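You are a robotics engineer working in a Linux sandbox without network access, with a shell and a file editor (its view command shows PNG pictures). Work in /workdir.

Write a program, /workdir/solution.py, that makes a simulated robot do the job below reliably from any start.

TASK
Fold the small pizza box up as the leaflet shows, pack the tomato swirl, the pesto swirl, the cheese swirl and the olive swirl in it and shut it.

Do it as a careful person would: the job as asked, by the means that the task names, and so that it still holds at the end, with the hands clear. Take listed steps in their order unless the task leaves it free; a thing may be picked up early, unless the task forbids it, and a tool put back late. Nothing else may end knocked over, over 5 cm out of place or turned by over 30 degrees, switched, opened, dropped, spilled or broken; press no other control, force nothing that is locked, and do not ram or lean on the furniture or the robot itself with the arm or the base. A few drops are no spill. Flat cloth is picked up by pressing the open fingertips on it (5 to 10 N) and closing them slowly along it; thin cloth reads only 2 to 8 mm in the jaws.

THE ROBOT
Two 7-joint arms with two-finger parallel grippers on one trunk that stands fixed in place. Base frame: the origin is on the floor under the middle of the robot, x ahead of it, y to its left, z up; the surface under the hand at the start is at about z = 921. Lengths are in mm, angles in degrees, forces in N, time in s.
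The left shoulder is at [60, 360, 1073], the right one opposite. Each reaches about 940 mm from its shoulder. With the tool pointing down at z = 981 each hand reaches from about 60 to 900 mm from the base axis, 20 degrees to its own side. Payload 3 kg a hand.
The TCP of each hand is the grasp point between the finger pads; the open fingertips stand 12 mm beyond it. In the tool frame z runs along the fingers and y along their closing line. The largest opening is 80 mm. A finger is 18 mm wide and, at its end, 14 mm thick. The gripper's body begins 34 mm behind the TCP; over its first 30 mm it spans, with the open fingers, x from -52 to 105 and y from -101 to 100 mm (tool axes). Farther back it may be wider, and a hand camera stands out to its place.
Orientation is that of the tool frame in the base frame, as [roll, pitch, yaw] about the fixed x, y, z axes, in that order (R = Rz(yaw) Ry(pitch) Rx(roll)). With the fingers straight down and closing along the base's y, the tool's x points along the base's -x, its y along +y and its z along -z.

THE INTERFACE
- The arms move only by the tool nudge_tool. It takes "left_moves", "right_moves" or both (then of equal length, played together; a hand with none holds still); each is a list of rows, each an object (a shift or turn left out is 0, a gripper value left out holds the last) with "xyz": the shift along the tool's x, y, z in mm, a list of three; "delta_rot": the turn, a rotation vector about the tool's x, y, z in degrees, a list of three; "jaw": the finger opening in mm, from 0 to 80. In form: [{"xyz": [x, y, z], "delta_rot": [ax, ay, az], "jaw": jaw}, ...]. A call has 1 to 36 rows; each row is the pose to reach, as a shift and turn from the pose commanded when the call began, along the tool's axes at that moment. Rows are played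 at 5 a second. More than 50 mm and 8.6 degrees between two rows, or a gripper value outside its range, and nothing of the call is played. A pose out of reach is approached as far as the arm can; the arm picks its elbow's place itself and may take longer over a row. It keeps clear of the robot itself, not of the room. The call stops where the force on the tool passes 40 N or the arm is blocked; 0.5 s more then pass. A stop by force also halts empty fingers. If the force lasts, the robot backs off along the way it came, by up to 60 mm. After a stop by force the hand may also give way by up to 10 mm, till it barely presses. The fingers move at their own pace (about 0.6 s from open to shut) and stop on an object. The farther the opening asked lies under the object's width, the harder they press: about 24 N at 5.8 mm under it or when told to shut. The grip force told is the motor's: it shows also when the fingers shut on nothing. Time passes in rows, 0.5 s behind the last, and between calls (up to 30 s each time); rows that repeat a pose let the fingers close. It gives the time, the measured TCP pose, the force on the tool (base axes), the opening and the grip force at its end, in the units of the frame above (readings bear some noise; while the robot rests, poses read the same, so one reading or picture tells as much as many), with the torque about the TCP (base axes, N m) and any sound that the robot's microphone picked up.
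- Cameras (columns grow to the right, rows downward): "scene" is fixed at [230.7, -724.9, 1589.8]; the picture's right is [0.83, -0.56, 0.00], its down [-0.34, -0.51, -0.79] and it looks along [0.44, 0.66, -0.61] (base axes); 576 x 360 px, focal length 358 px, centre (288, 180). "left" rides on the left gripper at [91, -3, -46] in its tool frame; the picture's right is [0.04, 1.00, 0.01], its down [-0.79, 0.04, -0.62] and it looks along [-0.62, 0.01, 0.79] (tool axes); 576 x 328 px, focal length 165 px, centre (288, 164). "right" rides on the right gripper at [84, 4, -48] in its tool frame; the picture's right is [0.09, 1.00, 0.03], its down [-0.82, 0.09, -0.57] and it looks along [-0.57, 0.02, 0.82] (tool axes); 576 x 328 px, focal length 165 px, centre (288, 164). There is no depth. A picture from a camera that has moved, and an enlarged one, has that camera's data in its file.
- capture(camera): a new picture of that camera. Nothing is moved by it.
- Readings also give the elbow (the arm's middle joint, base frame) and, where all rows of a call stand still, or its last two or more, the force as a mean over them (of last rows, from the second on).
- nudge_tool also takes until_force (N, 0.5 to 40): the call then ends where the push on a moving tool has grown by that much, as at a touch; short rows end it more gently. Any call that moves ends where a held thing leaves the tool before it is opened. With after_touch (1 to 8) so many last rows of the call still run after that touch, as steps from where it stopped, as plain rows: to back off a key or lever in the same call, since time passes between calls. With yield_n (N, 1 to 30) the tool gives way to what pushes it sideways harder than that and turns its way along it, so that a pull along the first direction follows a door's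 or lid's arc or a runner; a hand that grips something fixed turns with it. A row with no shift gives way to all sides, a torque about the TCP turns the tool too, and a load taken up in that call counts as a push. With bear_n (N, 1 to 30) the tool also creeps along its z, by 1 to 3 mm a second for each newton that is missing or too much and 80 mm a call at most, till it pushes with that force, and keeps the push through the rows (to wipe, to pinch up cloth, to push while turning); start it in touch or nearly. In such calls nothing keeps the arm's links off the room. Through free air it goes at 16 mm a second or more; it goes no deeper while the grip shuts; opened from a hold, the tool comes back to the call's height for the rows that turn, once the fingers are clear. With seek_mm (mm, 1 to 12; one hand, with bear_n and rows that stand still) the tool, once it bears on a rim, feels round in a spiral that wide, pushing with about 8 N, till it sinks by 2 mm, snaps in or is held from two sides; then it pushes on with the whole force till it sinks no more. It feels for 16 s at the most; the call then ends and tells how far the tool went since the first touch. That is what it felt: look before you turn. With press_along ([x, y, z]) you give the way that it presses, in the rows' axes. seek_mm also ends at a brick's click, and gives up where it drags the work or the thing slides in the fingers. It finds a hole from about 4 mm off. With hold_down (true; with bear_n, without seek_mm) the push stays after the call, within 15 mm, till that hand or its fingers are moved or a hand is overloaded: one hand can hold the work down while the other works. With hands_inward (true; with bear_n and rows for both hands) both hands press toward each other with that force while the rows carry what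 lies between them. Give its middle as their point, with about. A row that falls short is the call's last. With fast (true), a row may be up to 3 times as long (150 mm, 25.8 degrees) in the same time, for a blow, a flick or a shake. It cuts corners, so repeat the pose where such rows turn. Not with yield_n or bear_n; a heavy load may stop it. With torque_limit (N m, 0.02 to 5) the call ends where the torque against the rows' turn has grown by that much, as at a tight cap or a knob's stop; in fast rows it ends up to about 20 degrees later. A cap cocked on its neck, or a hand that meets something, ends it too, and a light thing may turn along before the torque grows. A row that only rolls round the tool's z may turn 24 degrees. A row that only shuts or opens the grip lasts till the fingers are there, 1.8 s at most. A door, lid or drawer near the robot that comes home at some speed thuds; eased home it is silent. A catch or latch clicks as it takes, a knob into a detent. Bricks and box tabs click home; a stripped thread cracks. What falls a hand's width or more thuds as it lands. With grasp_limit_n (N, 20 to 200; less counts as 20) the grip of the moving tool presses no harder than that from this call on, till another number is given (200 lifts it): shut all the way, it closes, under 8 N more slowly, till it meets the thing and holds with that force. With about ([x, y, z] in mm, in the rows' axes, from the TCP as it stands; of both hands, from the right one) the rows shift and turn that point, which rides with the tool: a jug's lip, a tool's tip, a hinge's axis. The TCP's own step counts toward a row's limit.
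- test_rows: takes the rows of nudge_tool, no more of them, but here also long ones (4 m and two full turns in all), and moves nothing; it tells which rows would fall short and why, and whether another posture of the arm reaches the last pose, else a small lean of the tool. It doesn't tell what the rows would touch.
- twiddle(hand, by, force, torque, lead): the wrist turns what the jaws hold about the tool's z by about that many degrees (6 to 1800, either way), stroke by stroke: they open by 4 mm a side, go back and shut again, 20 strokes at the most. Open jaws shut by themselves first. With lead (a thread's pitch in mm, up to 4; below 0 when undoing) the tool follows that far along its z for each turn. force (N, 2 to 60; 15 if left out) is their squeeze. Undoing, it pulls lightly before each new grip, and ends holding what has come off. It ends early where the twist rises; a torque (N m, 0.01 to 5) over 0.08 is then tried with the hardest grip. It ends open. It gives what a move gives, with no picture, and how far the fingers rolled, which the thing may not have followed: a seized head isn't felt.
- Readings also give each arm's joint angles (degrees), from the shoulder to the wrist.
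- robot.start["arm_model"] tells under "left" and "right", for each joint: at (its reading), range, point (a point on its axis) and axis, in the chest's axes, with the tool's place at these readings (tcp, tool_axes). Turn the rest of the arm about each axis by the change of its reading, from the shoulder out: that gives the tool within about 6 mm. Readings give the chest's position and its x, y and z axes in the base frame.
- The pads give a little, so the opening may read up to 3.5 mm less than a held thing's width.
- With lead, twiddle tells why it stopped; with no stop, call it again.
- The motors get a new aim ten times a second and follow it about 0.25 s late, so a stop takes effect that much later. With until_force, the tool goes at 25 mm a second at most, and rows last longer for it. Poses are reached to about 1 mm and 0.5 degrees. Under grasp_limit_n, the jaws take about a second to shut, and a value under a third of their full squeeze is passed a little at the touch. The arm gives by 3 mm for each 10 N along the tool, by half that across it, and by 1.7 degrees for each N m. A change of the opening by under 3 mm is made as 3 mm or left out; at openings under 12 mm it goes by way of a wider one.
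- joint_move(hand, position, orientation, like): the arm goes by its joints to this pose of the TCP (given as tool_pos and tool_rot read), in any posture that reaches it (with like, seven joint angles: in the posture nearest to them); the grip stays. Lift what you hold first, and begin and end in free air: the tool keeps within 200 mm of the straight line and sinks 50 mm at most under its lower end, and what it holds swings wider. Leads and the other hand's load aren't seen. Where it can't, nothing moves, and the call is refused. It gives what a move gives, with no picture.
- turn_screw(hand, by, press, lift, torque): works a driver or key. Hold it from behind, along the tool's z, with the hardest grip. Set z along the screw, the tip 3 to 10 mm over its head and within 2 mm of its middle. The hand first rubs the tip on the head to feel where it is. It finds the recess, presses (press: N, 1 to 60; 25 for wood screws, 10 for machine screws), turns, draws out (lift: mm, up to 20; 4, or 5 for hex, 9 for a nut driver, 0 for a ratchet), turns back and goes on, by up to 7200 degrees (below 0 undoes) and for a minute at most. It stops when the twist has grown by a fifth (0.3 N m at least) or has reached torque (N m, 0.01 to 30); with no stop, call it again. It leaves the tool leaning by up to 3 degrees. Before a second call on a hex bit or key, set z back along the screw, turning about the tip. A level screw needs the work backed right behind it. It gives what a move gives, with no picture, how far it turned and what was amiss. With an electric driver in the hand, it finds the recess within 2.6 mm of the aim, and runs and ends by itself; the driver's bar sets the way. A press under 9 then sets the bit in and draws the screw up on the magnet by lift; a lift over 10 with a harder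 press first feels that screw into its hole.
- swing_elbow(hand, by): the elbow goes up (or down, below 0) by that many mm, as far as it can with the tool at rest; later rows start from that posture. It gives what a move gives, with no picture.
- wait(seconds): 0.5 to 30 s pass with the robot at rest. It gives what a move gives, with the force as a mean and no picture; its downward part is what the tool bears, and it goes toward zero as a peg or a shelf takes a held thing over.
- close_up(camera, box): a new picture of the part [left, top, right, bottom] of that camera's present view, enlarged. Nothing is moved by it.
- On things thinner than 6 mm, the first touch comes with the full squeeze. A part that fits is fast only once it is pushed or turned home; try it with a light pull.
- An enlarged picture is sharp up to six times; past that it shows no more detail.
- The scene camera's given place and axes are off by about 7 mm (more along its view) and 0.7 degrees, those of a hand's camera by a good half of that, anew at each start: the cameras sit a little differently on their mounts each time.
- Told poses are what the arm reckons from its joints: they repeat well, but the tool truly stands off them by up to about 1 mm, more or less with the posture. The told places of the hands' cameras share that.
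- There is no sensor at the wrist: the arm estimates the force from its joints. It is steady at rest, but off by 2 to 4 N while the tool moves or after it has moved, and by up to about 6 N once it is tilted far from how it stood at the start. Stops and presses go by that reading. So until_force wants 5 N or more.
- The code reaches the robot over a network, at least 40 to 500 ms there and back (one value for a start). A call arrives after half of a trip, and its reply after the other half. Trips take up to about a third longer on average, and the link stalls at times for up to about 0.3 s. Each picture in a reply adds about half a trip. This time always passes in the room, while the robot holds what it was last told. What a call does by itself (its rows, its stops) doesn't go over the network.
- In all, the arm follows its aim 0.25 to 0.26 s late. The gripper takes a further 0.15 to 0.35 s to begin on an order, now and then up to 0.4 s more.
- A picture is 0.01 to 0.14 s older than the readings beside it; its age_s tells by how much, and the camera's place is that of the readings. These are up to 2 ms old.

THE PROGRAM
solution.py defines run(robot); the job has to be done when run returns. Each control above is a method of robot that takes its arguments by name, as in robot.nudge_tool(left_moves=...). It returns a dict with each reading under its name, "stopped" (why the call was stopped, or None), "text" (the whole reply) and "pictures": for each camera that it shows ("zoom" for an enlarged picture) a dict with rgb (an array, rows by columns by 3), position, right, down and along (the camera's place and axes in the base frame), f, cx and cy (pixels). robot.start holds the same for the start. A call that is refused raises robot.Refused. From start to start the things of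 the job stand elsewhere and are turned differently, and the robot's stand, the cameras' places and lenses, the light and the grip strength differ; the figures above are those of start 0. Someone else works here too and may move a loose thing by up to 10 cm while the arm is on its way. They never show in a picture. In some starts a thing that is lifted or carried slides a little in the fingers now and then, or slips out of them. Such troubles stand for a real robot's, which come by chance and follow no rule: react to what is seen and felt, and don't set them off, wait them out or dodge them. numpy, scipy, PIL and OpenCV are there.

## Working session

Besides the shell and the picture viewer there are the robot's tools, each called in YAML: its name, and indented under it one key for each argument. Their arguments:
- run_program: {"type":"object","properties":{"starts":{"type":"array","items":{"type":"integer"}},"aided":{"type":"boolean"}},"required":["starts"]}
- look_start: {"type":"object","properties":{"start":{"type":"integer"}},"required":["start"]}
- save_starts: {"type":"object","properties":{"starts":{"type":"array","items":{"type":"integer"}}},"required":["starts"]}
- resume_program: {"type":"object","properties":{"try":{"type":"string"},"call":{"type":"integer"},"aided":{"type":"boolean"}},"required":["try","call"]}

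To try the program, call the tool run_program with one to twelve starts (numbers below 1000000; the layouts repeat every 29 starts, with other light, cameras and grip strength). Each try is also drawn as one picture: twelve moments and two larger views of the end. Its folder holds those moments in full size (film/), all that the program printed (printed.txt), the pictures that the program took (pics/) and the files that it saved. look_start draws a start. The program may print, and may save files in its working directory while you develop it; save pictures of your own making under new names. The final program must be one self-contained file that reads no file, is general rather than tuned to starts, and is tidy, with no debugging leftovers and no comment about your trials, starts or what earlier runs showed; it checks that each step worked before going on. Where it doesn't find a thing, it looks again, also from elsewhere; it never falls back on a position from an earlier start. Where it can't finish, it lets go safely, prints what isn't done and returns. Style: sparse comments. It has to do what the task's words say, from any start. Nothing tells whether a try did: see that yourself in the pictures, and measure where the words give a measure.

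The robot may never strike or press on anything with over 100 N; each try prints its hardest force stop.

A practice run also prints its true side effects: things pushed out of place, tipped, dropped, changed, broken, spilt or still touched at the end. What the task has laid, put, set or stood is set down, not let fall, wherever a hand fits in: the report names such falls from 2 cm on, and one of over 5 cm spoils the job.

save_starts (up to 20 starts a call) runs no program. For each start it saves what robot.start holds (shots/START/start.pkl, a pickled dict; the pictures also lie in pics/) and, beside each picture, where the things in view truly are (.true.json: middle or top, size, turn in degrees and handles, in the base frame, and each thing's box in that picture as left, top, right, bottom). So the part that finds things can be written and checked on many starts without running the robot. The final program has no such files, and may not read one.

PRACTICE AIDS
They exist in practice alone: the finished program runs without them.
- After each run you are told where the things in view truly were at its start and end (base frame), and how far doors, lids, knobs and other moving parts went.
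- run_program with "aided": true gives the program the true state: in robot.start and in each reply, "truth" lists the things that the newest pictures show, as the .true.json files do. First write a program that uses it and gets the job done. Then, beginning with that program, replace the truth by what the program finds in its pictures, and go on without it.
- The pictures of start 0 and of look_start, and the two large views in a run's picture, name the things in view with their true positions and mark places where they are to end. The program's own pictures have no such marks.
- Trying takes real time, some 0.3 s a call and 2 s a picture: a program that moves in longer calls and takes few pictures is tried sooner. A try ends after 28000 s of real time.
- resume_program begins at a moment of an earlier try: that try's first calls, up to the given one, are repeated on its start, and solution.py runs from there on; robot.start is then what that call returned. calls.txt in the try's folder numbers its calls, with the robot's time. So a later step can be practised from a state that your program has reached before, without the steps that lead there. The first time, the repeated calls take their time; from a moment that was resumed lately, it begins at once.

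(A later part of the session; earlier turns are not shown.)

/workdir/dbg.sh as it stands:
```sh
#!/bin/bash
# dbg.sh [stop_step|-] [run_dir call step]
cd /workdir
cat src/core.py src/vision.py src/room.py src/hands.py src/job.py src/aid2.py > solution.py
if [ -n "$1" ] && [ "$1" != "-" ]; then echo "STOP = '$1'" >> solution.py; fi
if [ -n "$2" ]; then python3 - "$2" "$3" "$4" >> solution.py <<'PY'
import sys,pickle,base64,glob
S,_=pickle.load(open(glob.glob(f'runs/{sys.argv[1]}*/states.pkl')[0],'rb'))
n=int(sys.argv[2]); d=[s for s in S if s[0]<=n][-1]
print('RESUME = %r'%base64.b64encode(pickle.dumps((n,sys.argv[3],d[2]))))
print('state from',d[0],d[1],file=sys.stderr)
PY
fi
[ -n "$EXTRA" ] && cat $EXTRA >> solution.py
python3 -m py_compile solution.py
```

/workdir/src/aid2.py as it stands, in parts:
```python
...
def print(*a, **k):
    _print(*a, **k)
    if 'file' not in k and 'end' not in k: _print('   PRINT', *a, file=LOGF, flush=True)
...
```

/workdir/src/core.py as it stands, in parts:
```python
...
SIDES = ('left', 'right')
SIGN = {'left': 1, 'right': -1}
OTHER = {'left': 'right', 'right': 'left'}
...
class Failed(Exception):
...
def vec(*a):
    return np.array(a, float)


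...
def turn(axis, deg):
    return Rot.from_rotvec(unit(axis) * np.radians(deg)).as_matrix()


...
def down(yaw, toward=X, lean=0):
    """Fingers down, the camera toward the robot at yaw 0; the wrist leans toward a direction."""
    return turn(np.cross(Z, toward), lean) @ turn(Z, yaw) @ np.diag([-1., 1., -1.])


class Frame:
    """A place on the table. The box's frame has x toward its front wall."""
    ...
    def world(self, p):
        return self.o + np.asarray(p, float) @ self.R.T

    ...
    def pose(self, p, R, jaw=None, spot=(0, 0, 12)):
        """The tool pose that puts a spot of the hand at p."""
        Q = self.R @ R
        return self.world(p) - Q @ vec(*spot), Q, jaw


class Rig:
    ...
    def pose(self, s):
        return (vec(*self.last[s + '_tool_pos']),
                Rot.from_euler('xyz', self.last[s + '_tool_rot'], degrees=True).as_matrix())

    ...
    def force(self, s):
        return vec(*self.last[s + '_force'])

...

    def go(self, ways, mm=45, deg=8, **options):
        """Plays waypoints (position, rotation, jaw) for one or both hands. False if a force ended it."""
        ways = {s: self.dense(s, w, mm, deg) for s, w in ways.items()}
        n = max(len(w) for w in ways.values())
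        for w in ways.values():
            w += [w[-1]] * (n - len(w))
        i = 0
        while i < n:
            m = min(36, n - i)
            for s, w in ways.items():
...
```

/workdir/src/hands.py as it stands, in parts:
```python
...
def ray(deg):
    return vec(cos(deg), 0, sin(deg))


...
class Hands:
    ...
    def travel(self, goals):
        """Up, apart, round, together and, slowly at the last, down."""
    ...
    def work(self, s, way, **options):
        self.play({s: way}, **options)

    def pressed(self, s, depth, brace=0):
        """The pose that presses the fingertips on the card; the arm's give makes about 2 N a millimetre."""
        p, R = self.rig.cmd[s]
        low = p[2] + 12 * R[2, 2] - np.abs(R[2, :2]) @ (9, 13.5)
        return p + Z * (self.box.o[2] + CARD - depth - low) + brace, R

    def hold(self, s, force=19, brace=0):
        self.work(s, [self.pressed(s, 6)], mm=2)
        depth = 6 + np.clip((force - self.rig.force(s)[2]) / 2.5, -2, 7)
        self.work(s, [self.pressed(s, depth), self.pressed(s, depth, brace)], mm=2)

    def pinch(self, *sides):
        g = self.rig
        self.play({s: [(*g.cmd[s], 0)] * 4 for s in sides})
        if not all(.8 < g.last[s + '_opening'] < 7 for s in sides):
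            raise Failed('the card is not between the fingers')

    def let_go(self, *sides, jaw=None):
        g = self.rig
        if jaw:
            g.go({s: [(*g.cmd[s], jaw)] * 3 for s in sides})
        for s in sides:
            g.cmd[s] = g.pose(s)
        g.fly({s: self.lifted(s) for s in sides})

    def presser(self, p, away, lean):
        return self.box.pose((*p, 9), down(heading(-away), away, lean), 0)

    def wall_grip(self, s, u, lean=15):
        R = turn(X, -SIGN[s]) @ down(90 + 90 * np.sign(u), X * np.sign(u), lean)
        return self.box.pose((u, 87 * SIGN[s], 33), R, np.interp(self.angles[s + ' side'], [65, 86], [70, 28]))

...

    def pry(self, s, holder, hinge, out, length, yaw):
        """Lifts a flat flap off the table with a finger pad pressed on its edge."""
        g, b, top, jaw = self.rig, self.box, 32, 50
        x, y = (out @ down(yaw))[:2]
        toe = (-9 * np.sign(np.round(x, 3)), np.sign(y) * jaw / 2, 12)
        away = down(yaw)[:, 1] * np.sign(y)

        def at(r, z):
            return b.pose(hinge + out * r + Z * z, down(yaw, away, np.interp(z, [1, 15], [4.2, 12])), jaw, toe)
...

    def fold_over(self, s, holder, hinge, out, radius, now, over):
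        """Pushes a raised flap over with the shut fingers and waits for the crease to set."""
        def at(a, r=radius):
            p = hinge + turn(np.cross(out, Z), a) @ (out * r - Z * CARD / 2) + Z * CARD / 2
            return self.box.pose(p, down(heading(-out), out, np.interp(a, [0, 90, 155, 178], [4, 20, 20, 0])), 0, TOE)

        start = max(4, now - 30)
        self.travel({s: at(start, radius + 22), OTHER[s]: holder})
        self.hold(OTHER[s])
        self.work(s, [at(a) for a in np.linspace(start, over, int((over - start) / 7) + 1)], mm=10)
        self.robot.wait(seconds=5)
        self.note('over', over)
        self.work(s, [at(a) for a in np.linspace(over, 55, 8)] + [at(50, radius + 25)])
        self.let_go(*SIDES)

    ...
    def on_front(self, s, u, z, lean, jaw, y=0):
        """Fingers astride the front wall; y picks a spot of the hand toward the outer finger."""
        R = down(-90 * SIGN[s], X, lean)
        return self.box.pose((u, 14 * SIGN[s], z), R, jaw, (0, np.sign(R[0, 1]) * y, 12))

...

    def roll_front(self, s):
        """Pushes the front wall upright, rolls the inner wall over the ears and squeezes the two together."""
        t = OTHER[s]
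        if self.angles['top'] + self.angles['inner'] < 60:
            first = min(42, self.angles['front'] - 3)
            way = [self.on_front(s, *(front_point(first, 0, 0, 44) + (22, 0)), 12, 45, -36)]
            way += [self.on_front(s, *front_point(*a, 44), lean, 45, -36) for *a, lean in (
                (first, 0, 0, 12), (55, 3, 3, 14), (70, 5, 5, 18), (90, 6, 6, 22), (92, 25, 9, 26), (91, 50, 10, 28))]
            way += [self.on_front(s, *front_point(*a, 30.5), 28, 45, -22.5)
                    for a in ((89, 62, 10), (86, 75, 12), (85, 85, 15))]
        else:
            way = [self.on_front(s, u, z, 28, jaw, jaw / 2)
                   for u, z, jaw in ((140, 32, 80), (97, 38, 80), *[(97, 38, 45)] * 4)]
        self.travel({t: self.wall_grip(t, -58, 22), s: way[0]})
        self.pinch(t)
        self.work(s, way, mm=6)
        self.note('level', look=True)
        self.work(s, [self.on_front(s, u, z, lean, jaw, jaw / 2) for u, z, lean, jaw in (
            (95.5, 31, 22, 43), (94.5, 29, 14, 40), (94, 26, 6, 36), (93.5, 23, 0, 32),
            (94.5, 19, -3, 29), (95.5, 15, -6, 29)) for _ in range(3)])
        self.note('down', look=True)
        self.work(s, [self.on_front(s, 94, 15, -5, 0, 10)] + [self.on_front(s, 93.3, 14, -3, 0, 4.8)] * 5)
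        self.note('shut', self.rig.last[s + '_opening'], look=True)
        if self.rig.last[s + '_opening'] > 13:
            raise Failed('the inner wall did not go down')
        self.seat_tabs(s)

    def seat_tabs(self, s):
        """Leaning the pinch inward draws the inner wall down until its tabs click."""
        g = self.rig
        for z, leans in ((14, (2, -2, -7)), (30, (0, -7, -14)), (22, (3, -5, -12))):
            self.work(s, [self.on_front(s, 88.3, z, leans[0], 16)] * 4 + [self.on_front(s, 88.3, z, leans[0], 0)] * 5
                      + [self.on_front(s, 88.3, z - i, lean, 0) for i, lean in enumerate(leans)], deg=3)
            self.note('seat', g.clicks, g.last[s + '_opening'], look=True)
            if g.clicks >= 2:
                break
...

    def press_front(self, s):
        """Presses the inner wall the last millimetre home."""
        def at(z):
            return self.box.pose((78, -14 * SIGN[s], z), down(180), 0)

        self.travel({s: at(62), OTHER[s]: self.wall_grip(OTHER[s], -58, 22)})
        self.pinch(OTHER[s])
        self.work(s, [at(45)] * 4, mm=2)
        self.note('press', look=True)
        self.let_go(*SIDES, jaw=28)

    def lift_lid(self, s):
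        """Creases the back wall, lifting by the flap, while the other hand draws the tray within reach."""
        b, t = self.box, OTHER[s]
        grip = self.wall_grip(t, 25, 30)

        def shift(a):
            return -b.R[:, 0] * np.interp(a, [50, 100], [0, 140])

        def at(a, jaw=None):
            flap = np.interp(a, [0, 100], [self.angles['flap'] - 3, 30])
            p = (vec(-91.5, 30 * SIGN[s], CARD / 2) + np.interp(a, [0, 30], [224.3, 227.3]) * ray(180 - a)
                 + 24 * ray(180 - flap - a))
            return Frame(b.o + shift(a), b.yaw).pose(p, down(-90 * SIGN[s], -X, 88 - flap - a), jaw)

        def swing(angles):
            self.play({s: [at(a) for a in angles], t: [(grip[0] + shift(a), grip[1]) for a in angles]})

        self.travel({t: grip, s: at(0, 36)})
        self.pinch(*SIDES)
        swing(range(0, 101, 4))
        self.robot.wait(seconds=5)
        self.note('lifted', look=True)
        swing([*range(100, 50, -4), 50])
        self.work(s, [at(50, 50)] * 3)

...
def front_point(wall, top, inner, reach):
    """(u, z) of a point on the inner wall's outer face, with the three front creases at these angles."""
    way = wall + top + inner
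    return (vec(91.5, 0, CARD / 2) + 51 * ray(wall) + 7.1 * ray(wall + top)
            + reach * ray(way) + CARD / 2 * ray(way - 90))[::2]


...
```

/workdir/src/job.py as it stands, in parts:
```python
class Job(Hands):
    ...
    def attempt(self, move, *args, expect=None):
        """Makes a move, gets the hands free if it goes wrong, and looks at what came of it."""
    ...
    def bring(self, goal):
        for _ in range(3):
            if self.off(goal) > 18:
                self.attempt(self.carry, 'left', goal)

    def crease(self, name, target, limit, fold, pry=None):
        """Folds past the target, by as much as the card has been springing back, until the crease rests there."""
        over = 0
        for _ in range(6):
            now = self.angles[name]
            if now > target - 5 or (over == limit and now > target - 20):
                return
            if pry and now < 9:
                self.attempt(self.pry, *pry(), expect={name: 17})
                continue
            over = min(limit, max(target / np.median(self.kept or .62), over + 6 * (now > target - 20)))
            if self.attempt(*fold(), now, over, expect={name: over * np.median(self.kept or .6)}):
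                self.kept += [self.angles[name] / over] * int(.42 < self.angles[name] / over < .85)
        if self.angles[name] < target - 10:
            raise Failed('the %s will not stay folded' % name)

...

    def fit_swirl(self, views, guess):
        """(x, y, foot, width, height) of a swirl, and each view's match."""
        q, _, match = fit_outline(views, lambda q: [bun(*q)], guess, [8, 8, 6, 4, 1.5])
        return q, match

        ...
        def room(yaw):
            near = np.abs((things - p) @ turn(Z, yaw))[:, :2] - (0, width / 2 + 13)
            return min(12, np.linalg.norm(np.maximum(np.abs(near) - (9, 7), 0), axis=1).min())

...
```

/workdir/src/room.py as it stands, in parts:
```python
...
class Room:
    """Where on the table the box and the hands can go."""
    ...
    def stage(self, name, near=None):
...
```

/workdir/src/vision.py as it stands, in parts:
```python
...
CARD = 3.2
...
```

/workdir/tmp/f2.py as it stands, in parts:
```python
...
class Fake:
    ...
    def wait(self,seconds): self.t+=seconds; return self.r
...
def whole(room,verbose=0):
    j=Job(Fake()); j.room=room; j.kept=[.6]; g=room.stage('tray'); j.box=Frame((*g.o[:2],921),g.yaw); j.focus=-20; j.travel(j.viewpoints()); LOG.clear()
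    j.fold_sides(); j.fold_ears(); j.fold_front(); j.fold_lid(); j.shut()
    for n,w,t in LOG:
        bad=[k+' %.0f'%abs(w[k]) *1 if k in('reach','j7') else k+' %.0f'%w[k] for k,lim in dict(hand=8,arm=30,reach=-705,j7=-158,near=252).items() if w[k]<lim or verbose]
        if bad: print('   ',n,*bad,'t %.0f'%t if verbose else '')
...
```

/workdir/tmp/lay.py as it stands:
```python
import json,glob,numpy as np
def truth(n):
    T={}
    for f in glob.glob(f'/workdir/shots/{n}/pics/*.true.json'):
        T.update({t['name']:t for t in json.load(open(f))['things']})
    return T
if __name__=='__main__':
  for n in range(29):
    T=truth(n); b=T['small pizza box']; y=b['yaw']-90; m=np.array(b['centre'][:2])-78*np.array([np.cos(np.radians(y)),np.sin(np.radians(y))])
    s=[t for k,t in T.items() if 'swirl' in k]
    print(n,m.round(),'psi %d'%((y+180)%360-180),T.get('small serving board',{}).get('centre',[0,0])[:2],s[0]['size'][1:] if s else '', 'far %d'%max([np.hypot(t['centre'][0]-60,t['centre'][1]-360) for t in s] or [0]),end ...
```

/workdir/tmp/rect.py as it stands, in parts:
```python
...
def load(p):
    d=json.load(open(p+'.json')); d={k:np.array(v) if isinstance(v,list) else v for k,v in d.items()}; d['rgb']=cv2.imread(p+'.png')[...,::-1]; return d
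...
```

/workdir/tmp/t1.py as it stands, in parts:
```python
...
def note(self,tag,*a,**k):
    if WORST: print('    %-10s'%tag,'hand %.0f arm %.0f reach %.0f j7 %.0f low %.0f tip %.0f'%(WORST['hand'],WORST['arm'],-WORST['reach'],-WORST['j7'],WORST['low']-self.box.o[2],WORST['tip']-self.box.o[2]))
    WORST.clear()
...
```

```bash
cd /workdir
cp src/hands.py tmp/hands_v2.py; cp src/job.py tmp/job_v2.py; cat src/clash.py; cat tmp/f2.py; ls tmp
```

```text
BOXES = [((-9, -14, -6), (9, 14, 12)), ((-11, -26, -34), (11, 26, -6)), ((-23, -100, -60), (23, 100, -34)), ((-31, -102, -104), (31, 102, -60)),
         ((-57, -25, -92), (-22, 25, -48)), ((22, -12, -95), (92, 12, -60)), ((85, -24, -85), (108, 24, -44)), ((-47, -47, -200), (47, 47, -104))]
def _pts():
    out = []
    for lo, hi in BOXES:
        ax = [np.linspace(a, b, int((b - a) / 12) + 2) for a, b in zip(lo, hi)]
        G = np.stack(np.meshgrid(*ax), -1).reshape(-1, 3)
        out.append(G[((G == lo) | (G == hi)).sum(1) >= 2])
    return np.vstack(out)
HPTS = _pts()
def hand_gap(a, b):
    best = 1e9
    for (p, R), (q, Q) in ((a[:2], b[:2]), (b[:2], a[:2])):
        P = (HPTS @ R.T + p - q) @ Q
        for lo, hi in BOXES:
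            d = np.maximum(np.array(lo) - P, P - np.array(hi))
            best = min(best, (np.linalg.norm(np.maximum(d, 0), axis=1) + np.minimum(d.max(1), 0)).min())
    return best
def arm_pts(s, p, R):
    S = vec(60, 360 * SIGN[s], 1073); z = R[:, 2]; top = p - 207 * z
    t = S - top; t = unit(t - z * (t @ z)); w = top + 88 * t
    d = norm(w - S); e = unit(w - S); a = (326.6**2 - 392.8**2 + d * d) / (2 * d); up = unit(Z - e * e[2])
    el = S + e * a + up * np.sqrt(max(0, 326.6**2 - a * a))
    lat = np.cross(z, t); f = unit(el - w)
    sp = [(w + f * r + lat * l, k) for r, l, k in ((0, 78, 52), (50, 75, 48), (100, 65, 45), (150, 45, 48), (200, 15, 58), (260, 0, 58), (320, 0, 62), (390, 0, 75), (0, 0, 50))]
    sp += [((w + top) / 2 - 25 * z, 52), (top - 35 * z, 48), (top + 20 * z, 46), (p - 130 * z, 48)]
    return np.array([c for c, k in sp]), np.array([k for c, k in sp]), d
def arm_gap(a, b):
    (A, ra, d), (B, rb, e) = arm_pts('left', *a[:2]), arm_pts('right', *b[:2])
    best = (np.linalg.norm(A[:, None] - B[None], axis=2) - ra[:, None] - rb[None]).min()
    for C, r, (p, R) in ((A, ra, b[:2]), (B, rb, a[:2])):
        P = (C - p) @ R
        for lo, hi in BOXES:
            best = min(best, (np.linalg.norm(np.maximum(np.maximum(np.array(lo) - P, P - np.array(hi)), 0), axis=1) - r).min())
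    return best, max(d, e)
WORST = {}
_go = Rig.go
def _checked(self, ways, mm=45, deg=8, **o):
    W = {s: self.dense(s, ways[s], mm, deg) if s in ways else [self.cmd[s]] for s in SIDES}
    n = max(len(w) for w in W.values()); G = []
    for i in range(0, n):
        a, b = (W[s][min(i, len(W[s]) - 1)] for s in SIDES)
        j7 = max(abs(self.wound(s, *x[:2])[0] - heading(x[0] - SHOULDER[s]) + 45 * SIGN[s]) for s, x in zip(SIDES, (a, b)))
        G.append((hand_gap(a, b) if norm(a[0] - b[0]) < 330 else 99, *arm_gap(a, b), j7, min((HPTS[HPTS[:, 2] < -30] @ x[1][2]).min() + x[0][2] for x in (a, b)), min(x[0][2] + 12 * x[1][2, 2] - np.abs(x[1][2, :2]) @ (9, 13.5 + (x[2] or 0 if len(x) > 2 else 0) / 2) for x in (a, b))))
    G = np.array(G)
    for k, v in dict(hand=G[:, 0].min(), arm=G[:, 1].min(), reach=-G[:, 2].max(), j7=-G[:, 3].max(), low=G[:, 4].min(), tip=G[:, 5].min()).items(): WORST[k] = min(WORST.get(k, 1e9), v)
    if not getattr(self.robot, 'fake', 0) and (G[:, 0].min() < 5 or G[:, 1].min() < 20 or G[:, 3].max() > 160): print('   !! hand %.0f arm %.0f j7 %.0f t %s' % (G[:, 0].min(), G[:, 1].min(), G[:, 3].max(), self.last.get('time_s')))
    return _go(self, ways, mm, deg, **o)
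Rig.go = _checked
import pickle,sys,time; sys.path.insert(0,'/workdir/tmp')
from lay import truth
for f in ['core','vision','room','hands','job','clash']: exec(open(f'/workdir/src/{f}.py').read())
np.set_printoptions(precision=0,suppress=True,linewidth=200)
class Fake:
    fake=1
    def __init__(self):
        self.start=pickle.load(open('/workdir/shots/26/start.pkl','rb')); self.r=dict(self.start); self.t=0
        self.P={s:(vec(*self.r[s+'_tool_pos']),Rot.from_euler('xyz',self.r[s+'_tool_rot'],degrees=True).as_matrix()) for s in SIDES}
    def wait(self,seconds): self.t+=seconds; return self.r
    def nudge_tool(self,**k):
        for s in SIDES:
            self.r[s+'_opening']=3
            if s+'_moves' in k:
                m=k[s+'_moves']; p,R=self.P[s]; n=len(m)
                WORST['near']=min(WORST.get('near',999),*[distance(p+R@r['xyz'],SHOULDER[s]) for r in m])
                self.P[s]=(p+R@m[-1]['xyz'],R@Rot.from_rotvec(m[-1]['delta_rot'],degrees=True).as_matrix())
                self.r[s+'_tool_pos']=self.P[s][0]; self.r[s+'_tool_rot']=Rot.from_matrix(self.P[s][1]).as_euler('xyz',degrees=True)
        self.t+=n*.2+.8; self.r['text']=''
        return self.r
Hands.note=lambda *a,**k:None
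LOG=[]
def fake_attempt(self,move,*args,expect=None):
    WORST.clear(); t=self.robot.t; move(*args); self.angles.update(expect or {}); self.travel(self.viewpoints())
    LOG.append((move.__name__+' '+(list(expect)[0] if expect else ''),dict(WORST),self.robot.t-t))
    if move.__name__=='roll_front': self.rig.clicks=2
Job.attempt=fake_attempt; Job.look=lambda self:None
def whole(room,verbose=0):
    j=Job(Fake()); j.room=room; j.kept=[.6]; g=room.stage('tray'); j.box=Frame((*g.o[:2],921),g.yaw); j.focus=-20; j.travel(j.viewpoints()); LOG.clear()
    j.fold_sides(); j.fold_ears(); j.fold_front(); j.fold_lid(); j.shut()
    for n,w,t in LOG:
        bad=[k+' %.0f'%abs(w[k]) *1 if k in('reach','j7') else k+' %.0f'%w[k] for k,lim in dict(hand=8,arm=30,reach=-705,j7=-158,near=252).items() if w[k]<lim or verbose]
        if bad: print('   ',n,*bad,'t %.0f'%t if verbose else '')
def room_of(n):
    T=truth(n); st=pickle.load(open(f'/workdir/shots/{n}/start.pkl','rb')); z=T['small pizza box']['foot_top_z'][0]
    E=find_table_edge([View(st['pictures']['scene'],z)],z); S=np.array([t['centre'] for k,t in T.items() if 'swirl' in k])
    tw=T.get('pop-up socket tower',{}).get('centre') or E.world((420,E.local(S.mean(0))[1]-730,0))
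    b=T['small pizza box']
    return Room(E,np.array([vec(*tw[:2])+42*vec(cos(a),sin(a)) for a in range(0,360,30)]),S.mean(0)),Frame(b['centre'],wrap(b['yaw']-90))
a.png
armfit.py
b.png
c1.py
c2.py
cal.pkl
f2.py
fake.py
geo.py
hands_v2.py
job_v2.py
lay.py
m.png
maps.py
mont.py
rect.py
rooms.pkl
scenes0.png
scenes12.png
scenes24.png
sum.py
t1.py
t2.py
t3.py
t4.py
v1.py
v2.py
x1.py
x2.py
```

```bash
cd /workdir && python3 - <<'E'
import re
h=open('src/hands.py').read()
a=h.index('    def pry('); b=h.index('    def fold_over(')
h=h[:a]+'''    def release(self, s):
        """Eases the pressing hand off, so that the card sinks back gently, and lifts both."""
        self.work(s, [self.pressed(s, 1)], mm=4)
        self.work(s, [self.pressed(s, -9)], mm=1.5)
        self.let_go(*SIDES)

    def tilt(self, t, u, hinge, length, raised):
        """Starts a crease: t pins its flap to the table, a pad of the other hand lifts the opposite flap's edge."""
        s, k = OTHER[t], -SIGN[t]
        edge = vec(2 * hinge, 0, 0) + length * ray(raised)

        def at(bite, z, a=0):
            r, _, z = turn(Y, -a) @ (edge + (-bite, 0, z - min(7, edge[2])))
            return self.box.pose((u, k * (r - hinge), z), down(0, Y * k, np.interp(z, [1, 15], [4.2, 12])),
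                                 50, (0, 25 * k, 12))

        self.travel({s: at(-13, 9), t: self.presser((u, -k * (hinge + 10.5)), -Y * k, 14)})
        self.hold(t, 21)
        self.work(s, [at(-9, 9), at(-7, 4), at(-5, -.7), at(4.5, -.7), at(4.5, -.7), at(4.5, -.7, 4)], mm=3)
        self.note('bite')
        self.work(s, [at(4.5, -.7, a) for a in (6, 9, *range(12, 41, 4))])
        self.robot.wait(seconds=3.5)
        self.note('top', look=True)
        self.work(s, [at(4.5, 0, a) for a in range(35, 19, -5)] + [at(-20, 0, 15)])
        self.release(t)

    def tilt_tray(self, t):
        """Starts the flap's crease: t pins the flap, the other hand swings the tray up about it."""
        s, hinge = OTHER[t], self.box.world((-315.8, 0, CARD / 2))
        self.travel({s: self.wall_grip(s, 25, 25), t: self.presser((-326.3, 0), -X, 14)})
        self.pinch(s)
        self.hold(t, 21)
        p, R = self.rig.cmd[s]
        way = [(hinge + Q @ (p - hinge), Q @ R) for Q in (turn(self.box.R[:, 1], -a) for a in range(0, 40, 3))]
        self.work(s, way)
        self.robot.wait(seconds=3.5)
        self.note('top', look=True)
        self.work(s, way[:6:-1])
        self.work(t, [self.pressed(t, -30)], mm=8)
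        self.work(s, way[6::-1], mm=12)
        self.let_go(s, jaw=28)

'''+h[b:]
a=h.index('    def roll_front('); b=h.index('    def press_front(')
h=h[:a]+'''    def roll_front(self, s):
        """Pushes the front wall upright, rolls the inner wall over the ears and presses it home with the palm."""
        g, t = self.rig, OTHER[s]
        now = vec(*[self.angles[name] for name in ('front', 'top', 'inner')]) - (3, 0, 0)
        upright = np.maximum(now, (88, 6, 6))

        def pushing(angles, gap=0):
            way = sum(angles)
            reach, y = (44, -36) if way < 152 else (32, -22.5)
            p = front_point(*angles, reach) + gap * ray(way - 90)[::2]
            return self.on_front(s, *p, np.interp(way, [42, 100, 150], [12, 22, 28]), 45, y)

        way = [pushing(now, 16)] + [pushing(a) for a in (*np.linspace(now, upright, 6),
                                                        *np.linspace(upright, np.maximum(upright, (0, 36, 62)), 6))]
        self.travel({t: self.wall_grip(t, -58, 22), s: way[0]})
        self.pinch(t)
        self.work(s, way, mm=6, tries=2)
        self.note('level', look=True)
        self.work(s, [self.on_front(s, u, z, lean, jaw, jaw / 2) for u, z, lean, jaw in (
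            (96, 31, 22, 43), (95.5, 29, 14, 40), (95.5, 26, 6, 36), (95, 23, 0, 32),
            (95, 19, -3, 29), (95.5, 15, -6, 29)) for _ in range(3)], tries=3)
        self.note('down', look=True)
        self.work(s, [self.on_front(s, 94, 15, -5, 11, 10)] + [self.on_front(s, 88.2, 15, 0, 11)] * 5, tries=2)
        self.note('shut', g.last[s + '_opening'], g.last[s + '_gripper_force'], look=True)
        if g.last[s + '_opening'] > 14:
            raise Failed('the inner wall did not go down')
        for z in (12, 10, 8, 6, 4, 2, 0):
            self.work(s, [self.on_front(s, 88.2, z, 0, 11)] * 2)
            self.note('palm', z, g.clicks, g.last[s + '_gripper_force'], look=True)
            if g.force(s)[2] > 26:
                break
        self.work(s, [self.on_front(s, 88.2, 12, 0, 11)] + [self.on_front(s, 88.2, 12, 0, 64)] * 4)
        self.let_go(*SIDES, jaw=64)

'''+h[b:]
a=h.index('    def press_front('); b=h.index('    def lift_lid(')
h=h[:a]+h[b:]
h=h.replace('def pressed(self, s, depth, brace=0)','def pressed(self, s, depth)').replace(' - depth - low) + brace, R',' - depth - low), R')
h=h.replace('def hold(self, s, force=19, brace=0)','def hold(self, s, force=19)').replace('[self.pressed(s, depth), self.pressed(s, depth, brace)]','[self.pressed(s, depth)]')
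open('src/hands.py','w').write(h)

c=open('src/core.py').read()
c=c.replace('''    def go(self, ways, mm=45, deg=8, **options):
        """Plays waypoints (position, rotation, jaw) for one or both hands. False if a force ended it."""''','''    def go(self, ways, mm=45, deg=8, tries=1, **options):
        """Plays waypoints (position, rotation, jaw) for one or both hands. False if a force ended all tries."""''')
c=c.replace('''                row = re.search(r'row (\\d+)', self.last['stopped'])
                if self.carrying or 'left the tool' not in self.last['stopped']:
                    return False
                i += int(row[1]) if row else m
                continue
''','''                row = re.search(r'row (\\d+)', self.last['stopped'])
                i += min(int(row[1]) if row else m, m) - 1
                if self.carrying or 'left the tool' not in self.last['stopped']:
                    tries, mm, deg = tries - 1, min(mm, 6), min(deg, 4)
                return tries > 0 and self.go({s: w[i:] for s, w in ways.items()}, mm, deg, tries, **options)
''')
open('src/core.py','w').write(c)

j=open('src/job.py').read()
a=j.index('    def crease('); b=j.index('    def fit_swirl(')
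j=j[:a]+'''    def begin(self, name, move):
        """Raises a flat flap far enough for a finger to get under it."""
        for _ in range(4):
            if self.angles[name] < 11:
                self.attempt(*move(), expect={name: 20})
        if self.angles[name] < 11:
            raise Failed('the %s will not come off the table' % name)

    def crease(self, name, target, limit, move):
        """Folds past the target, by as much as the card has been springing back, until the crease rests there."""
        over = 0
        for _ in range(5):
            now = self.angles[name]
            if now > target - 5 or (over == limit and now > target - 15):
                return
            over = min(limit, max(target / np.median(self.kept or .58), over + 6 * (now > target - 20)))
            if self.attempt(*move(), now, over, expect={name: over * np.median(self.kept or .58)}):
                self.kept += [self.angles[name] / over] * int(.42 < self.angles[name] / over < .85)
        if self.angles[name] < target - 10:
            raise Failed('the %s will not stay folded' % name)

    def fold_sides(self):
        for s in SIDES:
            self.begin(s + ' side', lambda: (self.tilt, s, 0, 86.5, 51, self.angles[OTHER[s] + ' side']))
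        for s, k in SIGN.items():
            self.crease(s + ' side', 83, 142, lambda: (
                self.fold_over, s, self.presser((0, -40 * k), -Y * k, 8), vec(0, 86.5 * k, 0), Y * k, 42))

    def fold_ears(self):
        for end, name, target, limit in ((1, ' front ear', 83, 155), (-1, ' back ear', 97, 170)):
            for s in SIDES:
                self.crease(s + name, target, limit, lambda: (self.push_ear, s, end))

    def fold_front(self):
        self.rig.clicks = 0
        for _ in range(6):
            if self.angles['front'] < 28:
                self.attempt(self.lift_front, 'right', expect={'front': 47})
                continue
            self.attempt(self.roll_front, 'right', expect={
                'front': 90, 'top': 85, 'inner': 95, 'left side': 89, 'right side': 89,
                'left front ear': 90, 'right front ear': 90})
            if self.rig.clicks and self.angles['front'] > 80:
                return
        raise Failed('the tabs did not click home')

    def fold_lid(self):
        self.focus = -190
        self.bring(self.room.stage('wings'))
        for s in SIDES:
            self.begin(s + ' wing', lambda: (self.tilt, s, -240, 82.2, 42.3, self.angles[OTHER[s] + ' wing']))
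        self.begin('flap', lambda: (self.tilt_tray, 'left'))
        self.crease('flap', 72, 150, lambda: (
            self.fold_over, 'left', self.presser((-190, 0), X, 8), vec(-315.8, 0, 0), -X, 34))
        for s, k in SIGN.items():
            self.crease(s + ' wing', 97, 172, lambda: (
                self.fold_over, s, self.presser((-195, -42 * k), -Y * k, 8), vec(-262, 82.2 * k, 0), Y * k, 34))

'''+j[b:]
open('src/job.py','w').write(j)
E
grep -n "tries" src/core.py
cat > tmp/f3.py <<'E'
exec(open('/workdir/tmp/f2.py').read())
RO=pickle.load(open('/workdir/tmp/rooms.pkl','rb'))
print(type(RO), RO[1] if not isinstance(RO,dict) else RO[1])
E
python3 tmp/f3.py | cut -c1-600
```

```text
112:    def go(self, ways, mm=45, deg=8, tries=1, **options):
113:        """Plays waypoints (position, rotation, jaw) for one or both hands. False if a force ended all tries."""
136:                    tries, mm, deg = tries - 1, min(mm, 6), min(deg, 4)
137:                return tries > 0 and self.go({s: w[i:] for s, w in ways.items()}, mm, deg, tries, **options)
<class 'dict'> ((array([240.,   0., 926.]), -5.25), array([[ 679., -544.],
       [ 673., -523.],
       [ 658., -508.],
       [ 637., -502.],
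       [ 616., -508.],
       [ 601., -523.],
       [ 595., -544.],
       [ 601., -565.],
       [ 616., -580.],
       [ 637., -586.],
       [ 658., -580.],
       [ 673., -565.]]), array([687., 292., 951.]), (array([ 556., -290.,  927.]), -134.0))
```

```bash
cd /workdir && cat > tmp/f3.py <<'E'
exec(open('/workdir/tmp/f2.py').read())
RO=pickle.load(open('/workdir/tmp/rooms.pkl','rb'))
def room(n): e,p,b,s=RO[n]; return Room(Frame(*e),p,b)
if __name__=='__main__':
    for n in map(int,sys.argv[2:]): print(n); whole(room(n),int(sys.argv[1]))
E
python3 tmp/f3.py 1 1
```

```text
1
    tilt left side hand 68 arm 71 reach 528 j7 116 near 363 t 33
    tilt right side hand 63 arm 64 reach 531 j7 53 near 378 t 33
    fold_over left side hand 30 arm 48 reach 534 j7 52 near 424 t 24
    fold_over right side hand 30 arm 48 reach 526 j7 45 near 364 t 24
    push_ear left front ear hand 67 arm 71 reach 649 j7 149 near 347 t 31
    push_ear right front ear hand 67 arm 88 reach 525 j7 85 near 358 t 30
    push_ear left back ear hand 64 arm 89 reach 525 j7 77 near 378 t 31
    push_ear right back ear hand 64 arm 82 reach 639 j7 146 near 290 t 32
    lift_front front hand 52 arm 75 reach 546 j7 53 near 371 t 31
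    roll_front front hand 24 arm 34 reach 582 j7 53 near 368 t 39
    carry  hand 76 arm 105 reach 540 j7 67 near 286 t 19
    tilt left wing hand 51 arm 50 reach 497 j7 143 near 329 t 33
    tilt right wing hand 49 arm 50 reach 497 j7 71 near 339 t 34
    tilt_tray flap hand 76 arm 105 reach 497 j7 72 near 325 t 35
    fold_over flap hand 44 arm 40 reach 497 j7 75 near 290 t 30
    fold_over left wing hand 23 arm 51 reach 497 j7 66 near 435 t 25
    fold_over right wing hand 23 arm 51 reach 497 j7 57 near 383 t 25
    carry  hand 76 arm 105 reach 574 j7 71 near 304 t 18
    swing_lid back hand 11 arm 43 reach 691 j7 78 near 350 t 70
```

```bash
cd /workdir && ./dbg.sh fold_front 056_start1 227 fold_front
```

```text
state from 227 roll_front
```

resume_program:
  try: "056_start1"
  call: 227
  aided: true

```text
start 1: the program ran to its end; ended at 782 s after 190 calls; force stops 10, the hardest at 53 N; side effects: none; picture: runs/061_start1/film.png
truly, at the start (base frame, mm): small pizza box middle [556.0, -290.0, 927.0], turned -44.0 degrees; tomato swirl middle [664.0, 213.0, 951.0], turned -161.0 degrees; small pizza box inside top [557.0, -289.0, 929.0], turned -44.0 degrees; pesto swirl middle [732.0, 266.0, 951.0], turned 15.0 degrees; cheese swirl middle [648.0, 313.0, 951.0], turned 91.0 degrees; olive swirl middle [705.0, 378.0, 951.0], turned 15.0 degrees; small serving board middle [693.0, 294.0, 932.0], turned -153.0 degrees; small pizza box back wall middle [638.0, -206.0, 927.0], turned to -0.0 degrees (shut 90.0, open 0.0); small pizza box right side middle [636.0, -369.0, 927.0], turned to 0.0 degrees (shut 90.0, open 0.0); small pizza box right back ear middle [717.0, -285.0, 927.0], turned to 0.0 degrees (shut 90.0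, open 0.0); small pizza box left side middle [475.0, -212.0, 927.0], turned to 0.0 degrees (shut 90.0, open 0.0); small pizza box left back ear middle [557.0, -129.0, 927.0], turned to 0.0 degrees (shut 90.0, open 0.0); small pizza box front wall middle [474.0, -374.0, 927.0], turned to -0.0 degrees (shut 90.0, open 0.0); small pizza box right front ear middle [554.0, -453.0, 927.0], turned to -0.0 degrees (shut 90.0, open 0.0); small pizza box lid middle [716.0, -126.0, 927.0], turned to 0.0 degrees (shut 90.0, open 0.0); pop-up socket tower middle [637.0, -544.0, 990.0], slid to 160.0 (shut 0.0, open -6.0)
truly, at the end (base frame, mm): small pizza box middle [464.0, -54.0, 927.0], turned 54.0 degrees; tomato swirl middle [664.0, 213.0, 951.0], turned -161.0 degrees; small pizza box inside top [463.0, -53.0, 929.0], turned 54.0 degrees; pesto swirl middle [732.0, 266.0, 951.0], turned 15.0 degrees; cheese swirl middle [648.0, 313.0, 951.0], turned 91.0 degrees; olive swirl middle [705.0, 378.0, 951.0], turned 15.0 degrees; small pizza box right side middle [517.0, 19.0, 953.0], turned to 82.3 degrees (shut 90.0, open 0.0); small pizza box left side middle [411.0, -127.0, 952.0], turned to 79.6 degrees (shut 90.0, open 0.0); small pizza box left back ear middle [358.0, -54.0, 957.0], turned to 94.6 degrees (shut 90.0, open 0.0); small pizza box right back ear middle [432.0, 46.0, 956.0], turned to 97.3 degrees (shut 90.0, open 0.0); small pizza box left front ear middle [502.0, -157.0, 958.0], turned to 84.6 degrees (shut 90.0, open 0.0); small pizza box right front ear middle [573.0, -57.0, 956.0], turned to 86.3 degrees (shut 90.0, open 0.0); small pizza box inner wall middle [545.0, -112.0, 983.0], turned to 71.2 degrees (shut 90.0, open 0.0); small pizza box front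 wall middle [551.0, -116.0, 947.0], turned to 52.1 degrees (shut 90.0, open 0.0); small pizza box back wall middle [369.0, 15.0, 927.0], turned to 0.0 degrees (shut 90.0, open 0.0); small pizza box right lid wing middle [335.0, 165.0, 927.0], turned to 0.4 degrees (shut 90.0, open 0.0)
truly, parts that move: small pizza box back wall turns from 90 (shut) to 0 (open) degrees: -0 at the start, -0.2 to 1 on the way, 0 at the end; small pizza box right side turns from 90 (shut) to 0 (open) degrees: 0 at the start, 0 to 91.7 on the way, 82.3 at the end; small pizza box right back ear turns from 90 (shut) to 0 (open) degrees: 0 at the start, 0 to 97.7 on the way, 97.3 at the end; small pizza box left side turns from 90 (shut) to 0 (open) degrees: 0 at the start, 0 to 92.1 on the way, 79.6 at the end; small pizza box left back ear turns from 90 (shut) to 0 (open) degrees: 0 at the start, 0 to 95.3 on the way, 94.6 at the end; small pizza box front wall turns from 90 (shut) to 0 (open) degrees: -0 at the start, -0 to 90.6 on the way, 52.1 at the end; small pizza box right front ear turns from 90 (shut) to 0 (open) degrees: -0 at the start, -0 to 91.7 on the way, 86.3 at the end; small pizza box lid turns from 90 (shut) to 0 (open) degrees: 0 at the start, 0 to 0 on the way, 0 at the end
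fold_front 227 526; Stopped: the tabs did not click home. Not done: the front wall, the wings and flap, packing the swirls, shutting the lid.
```

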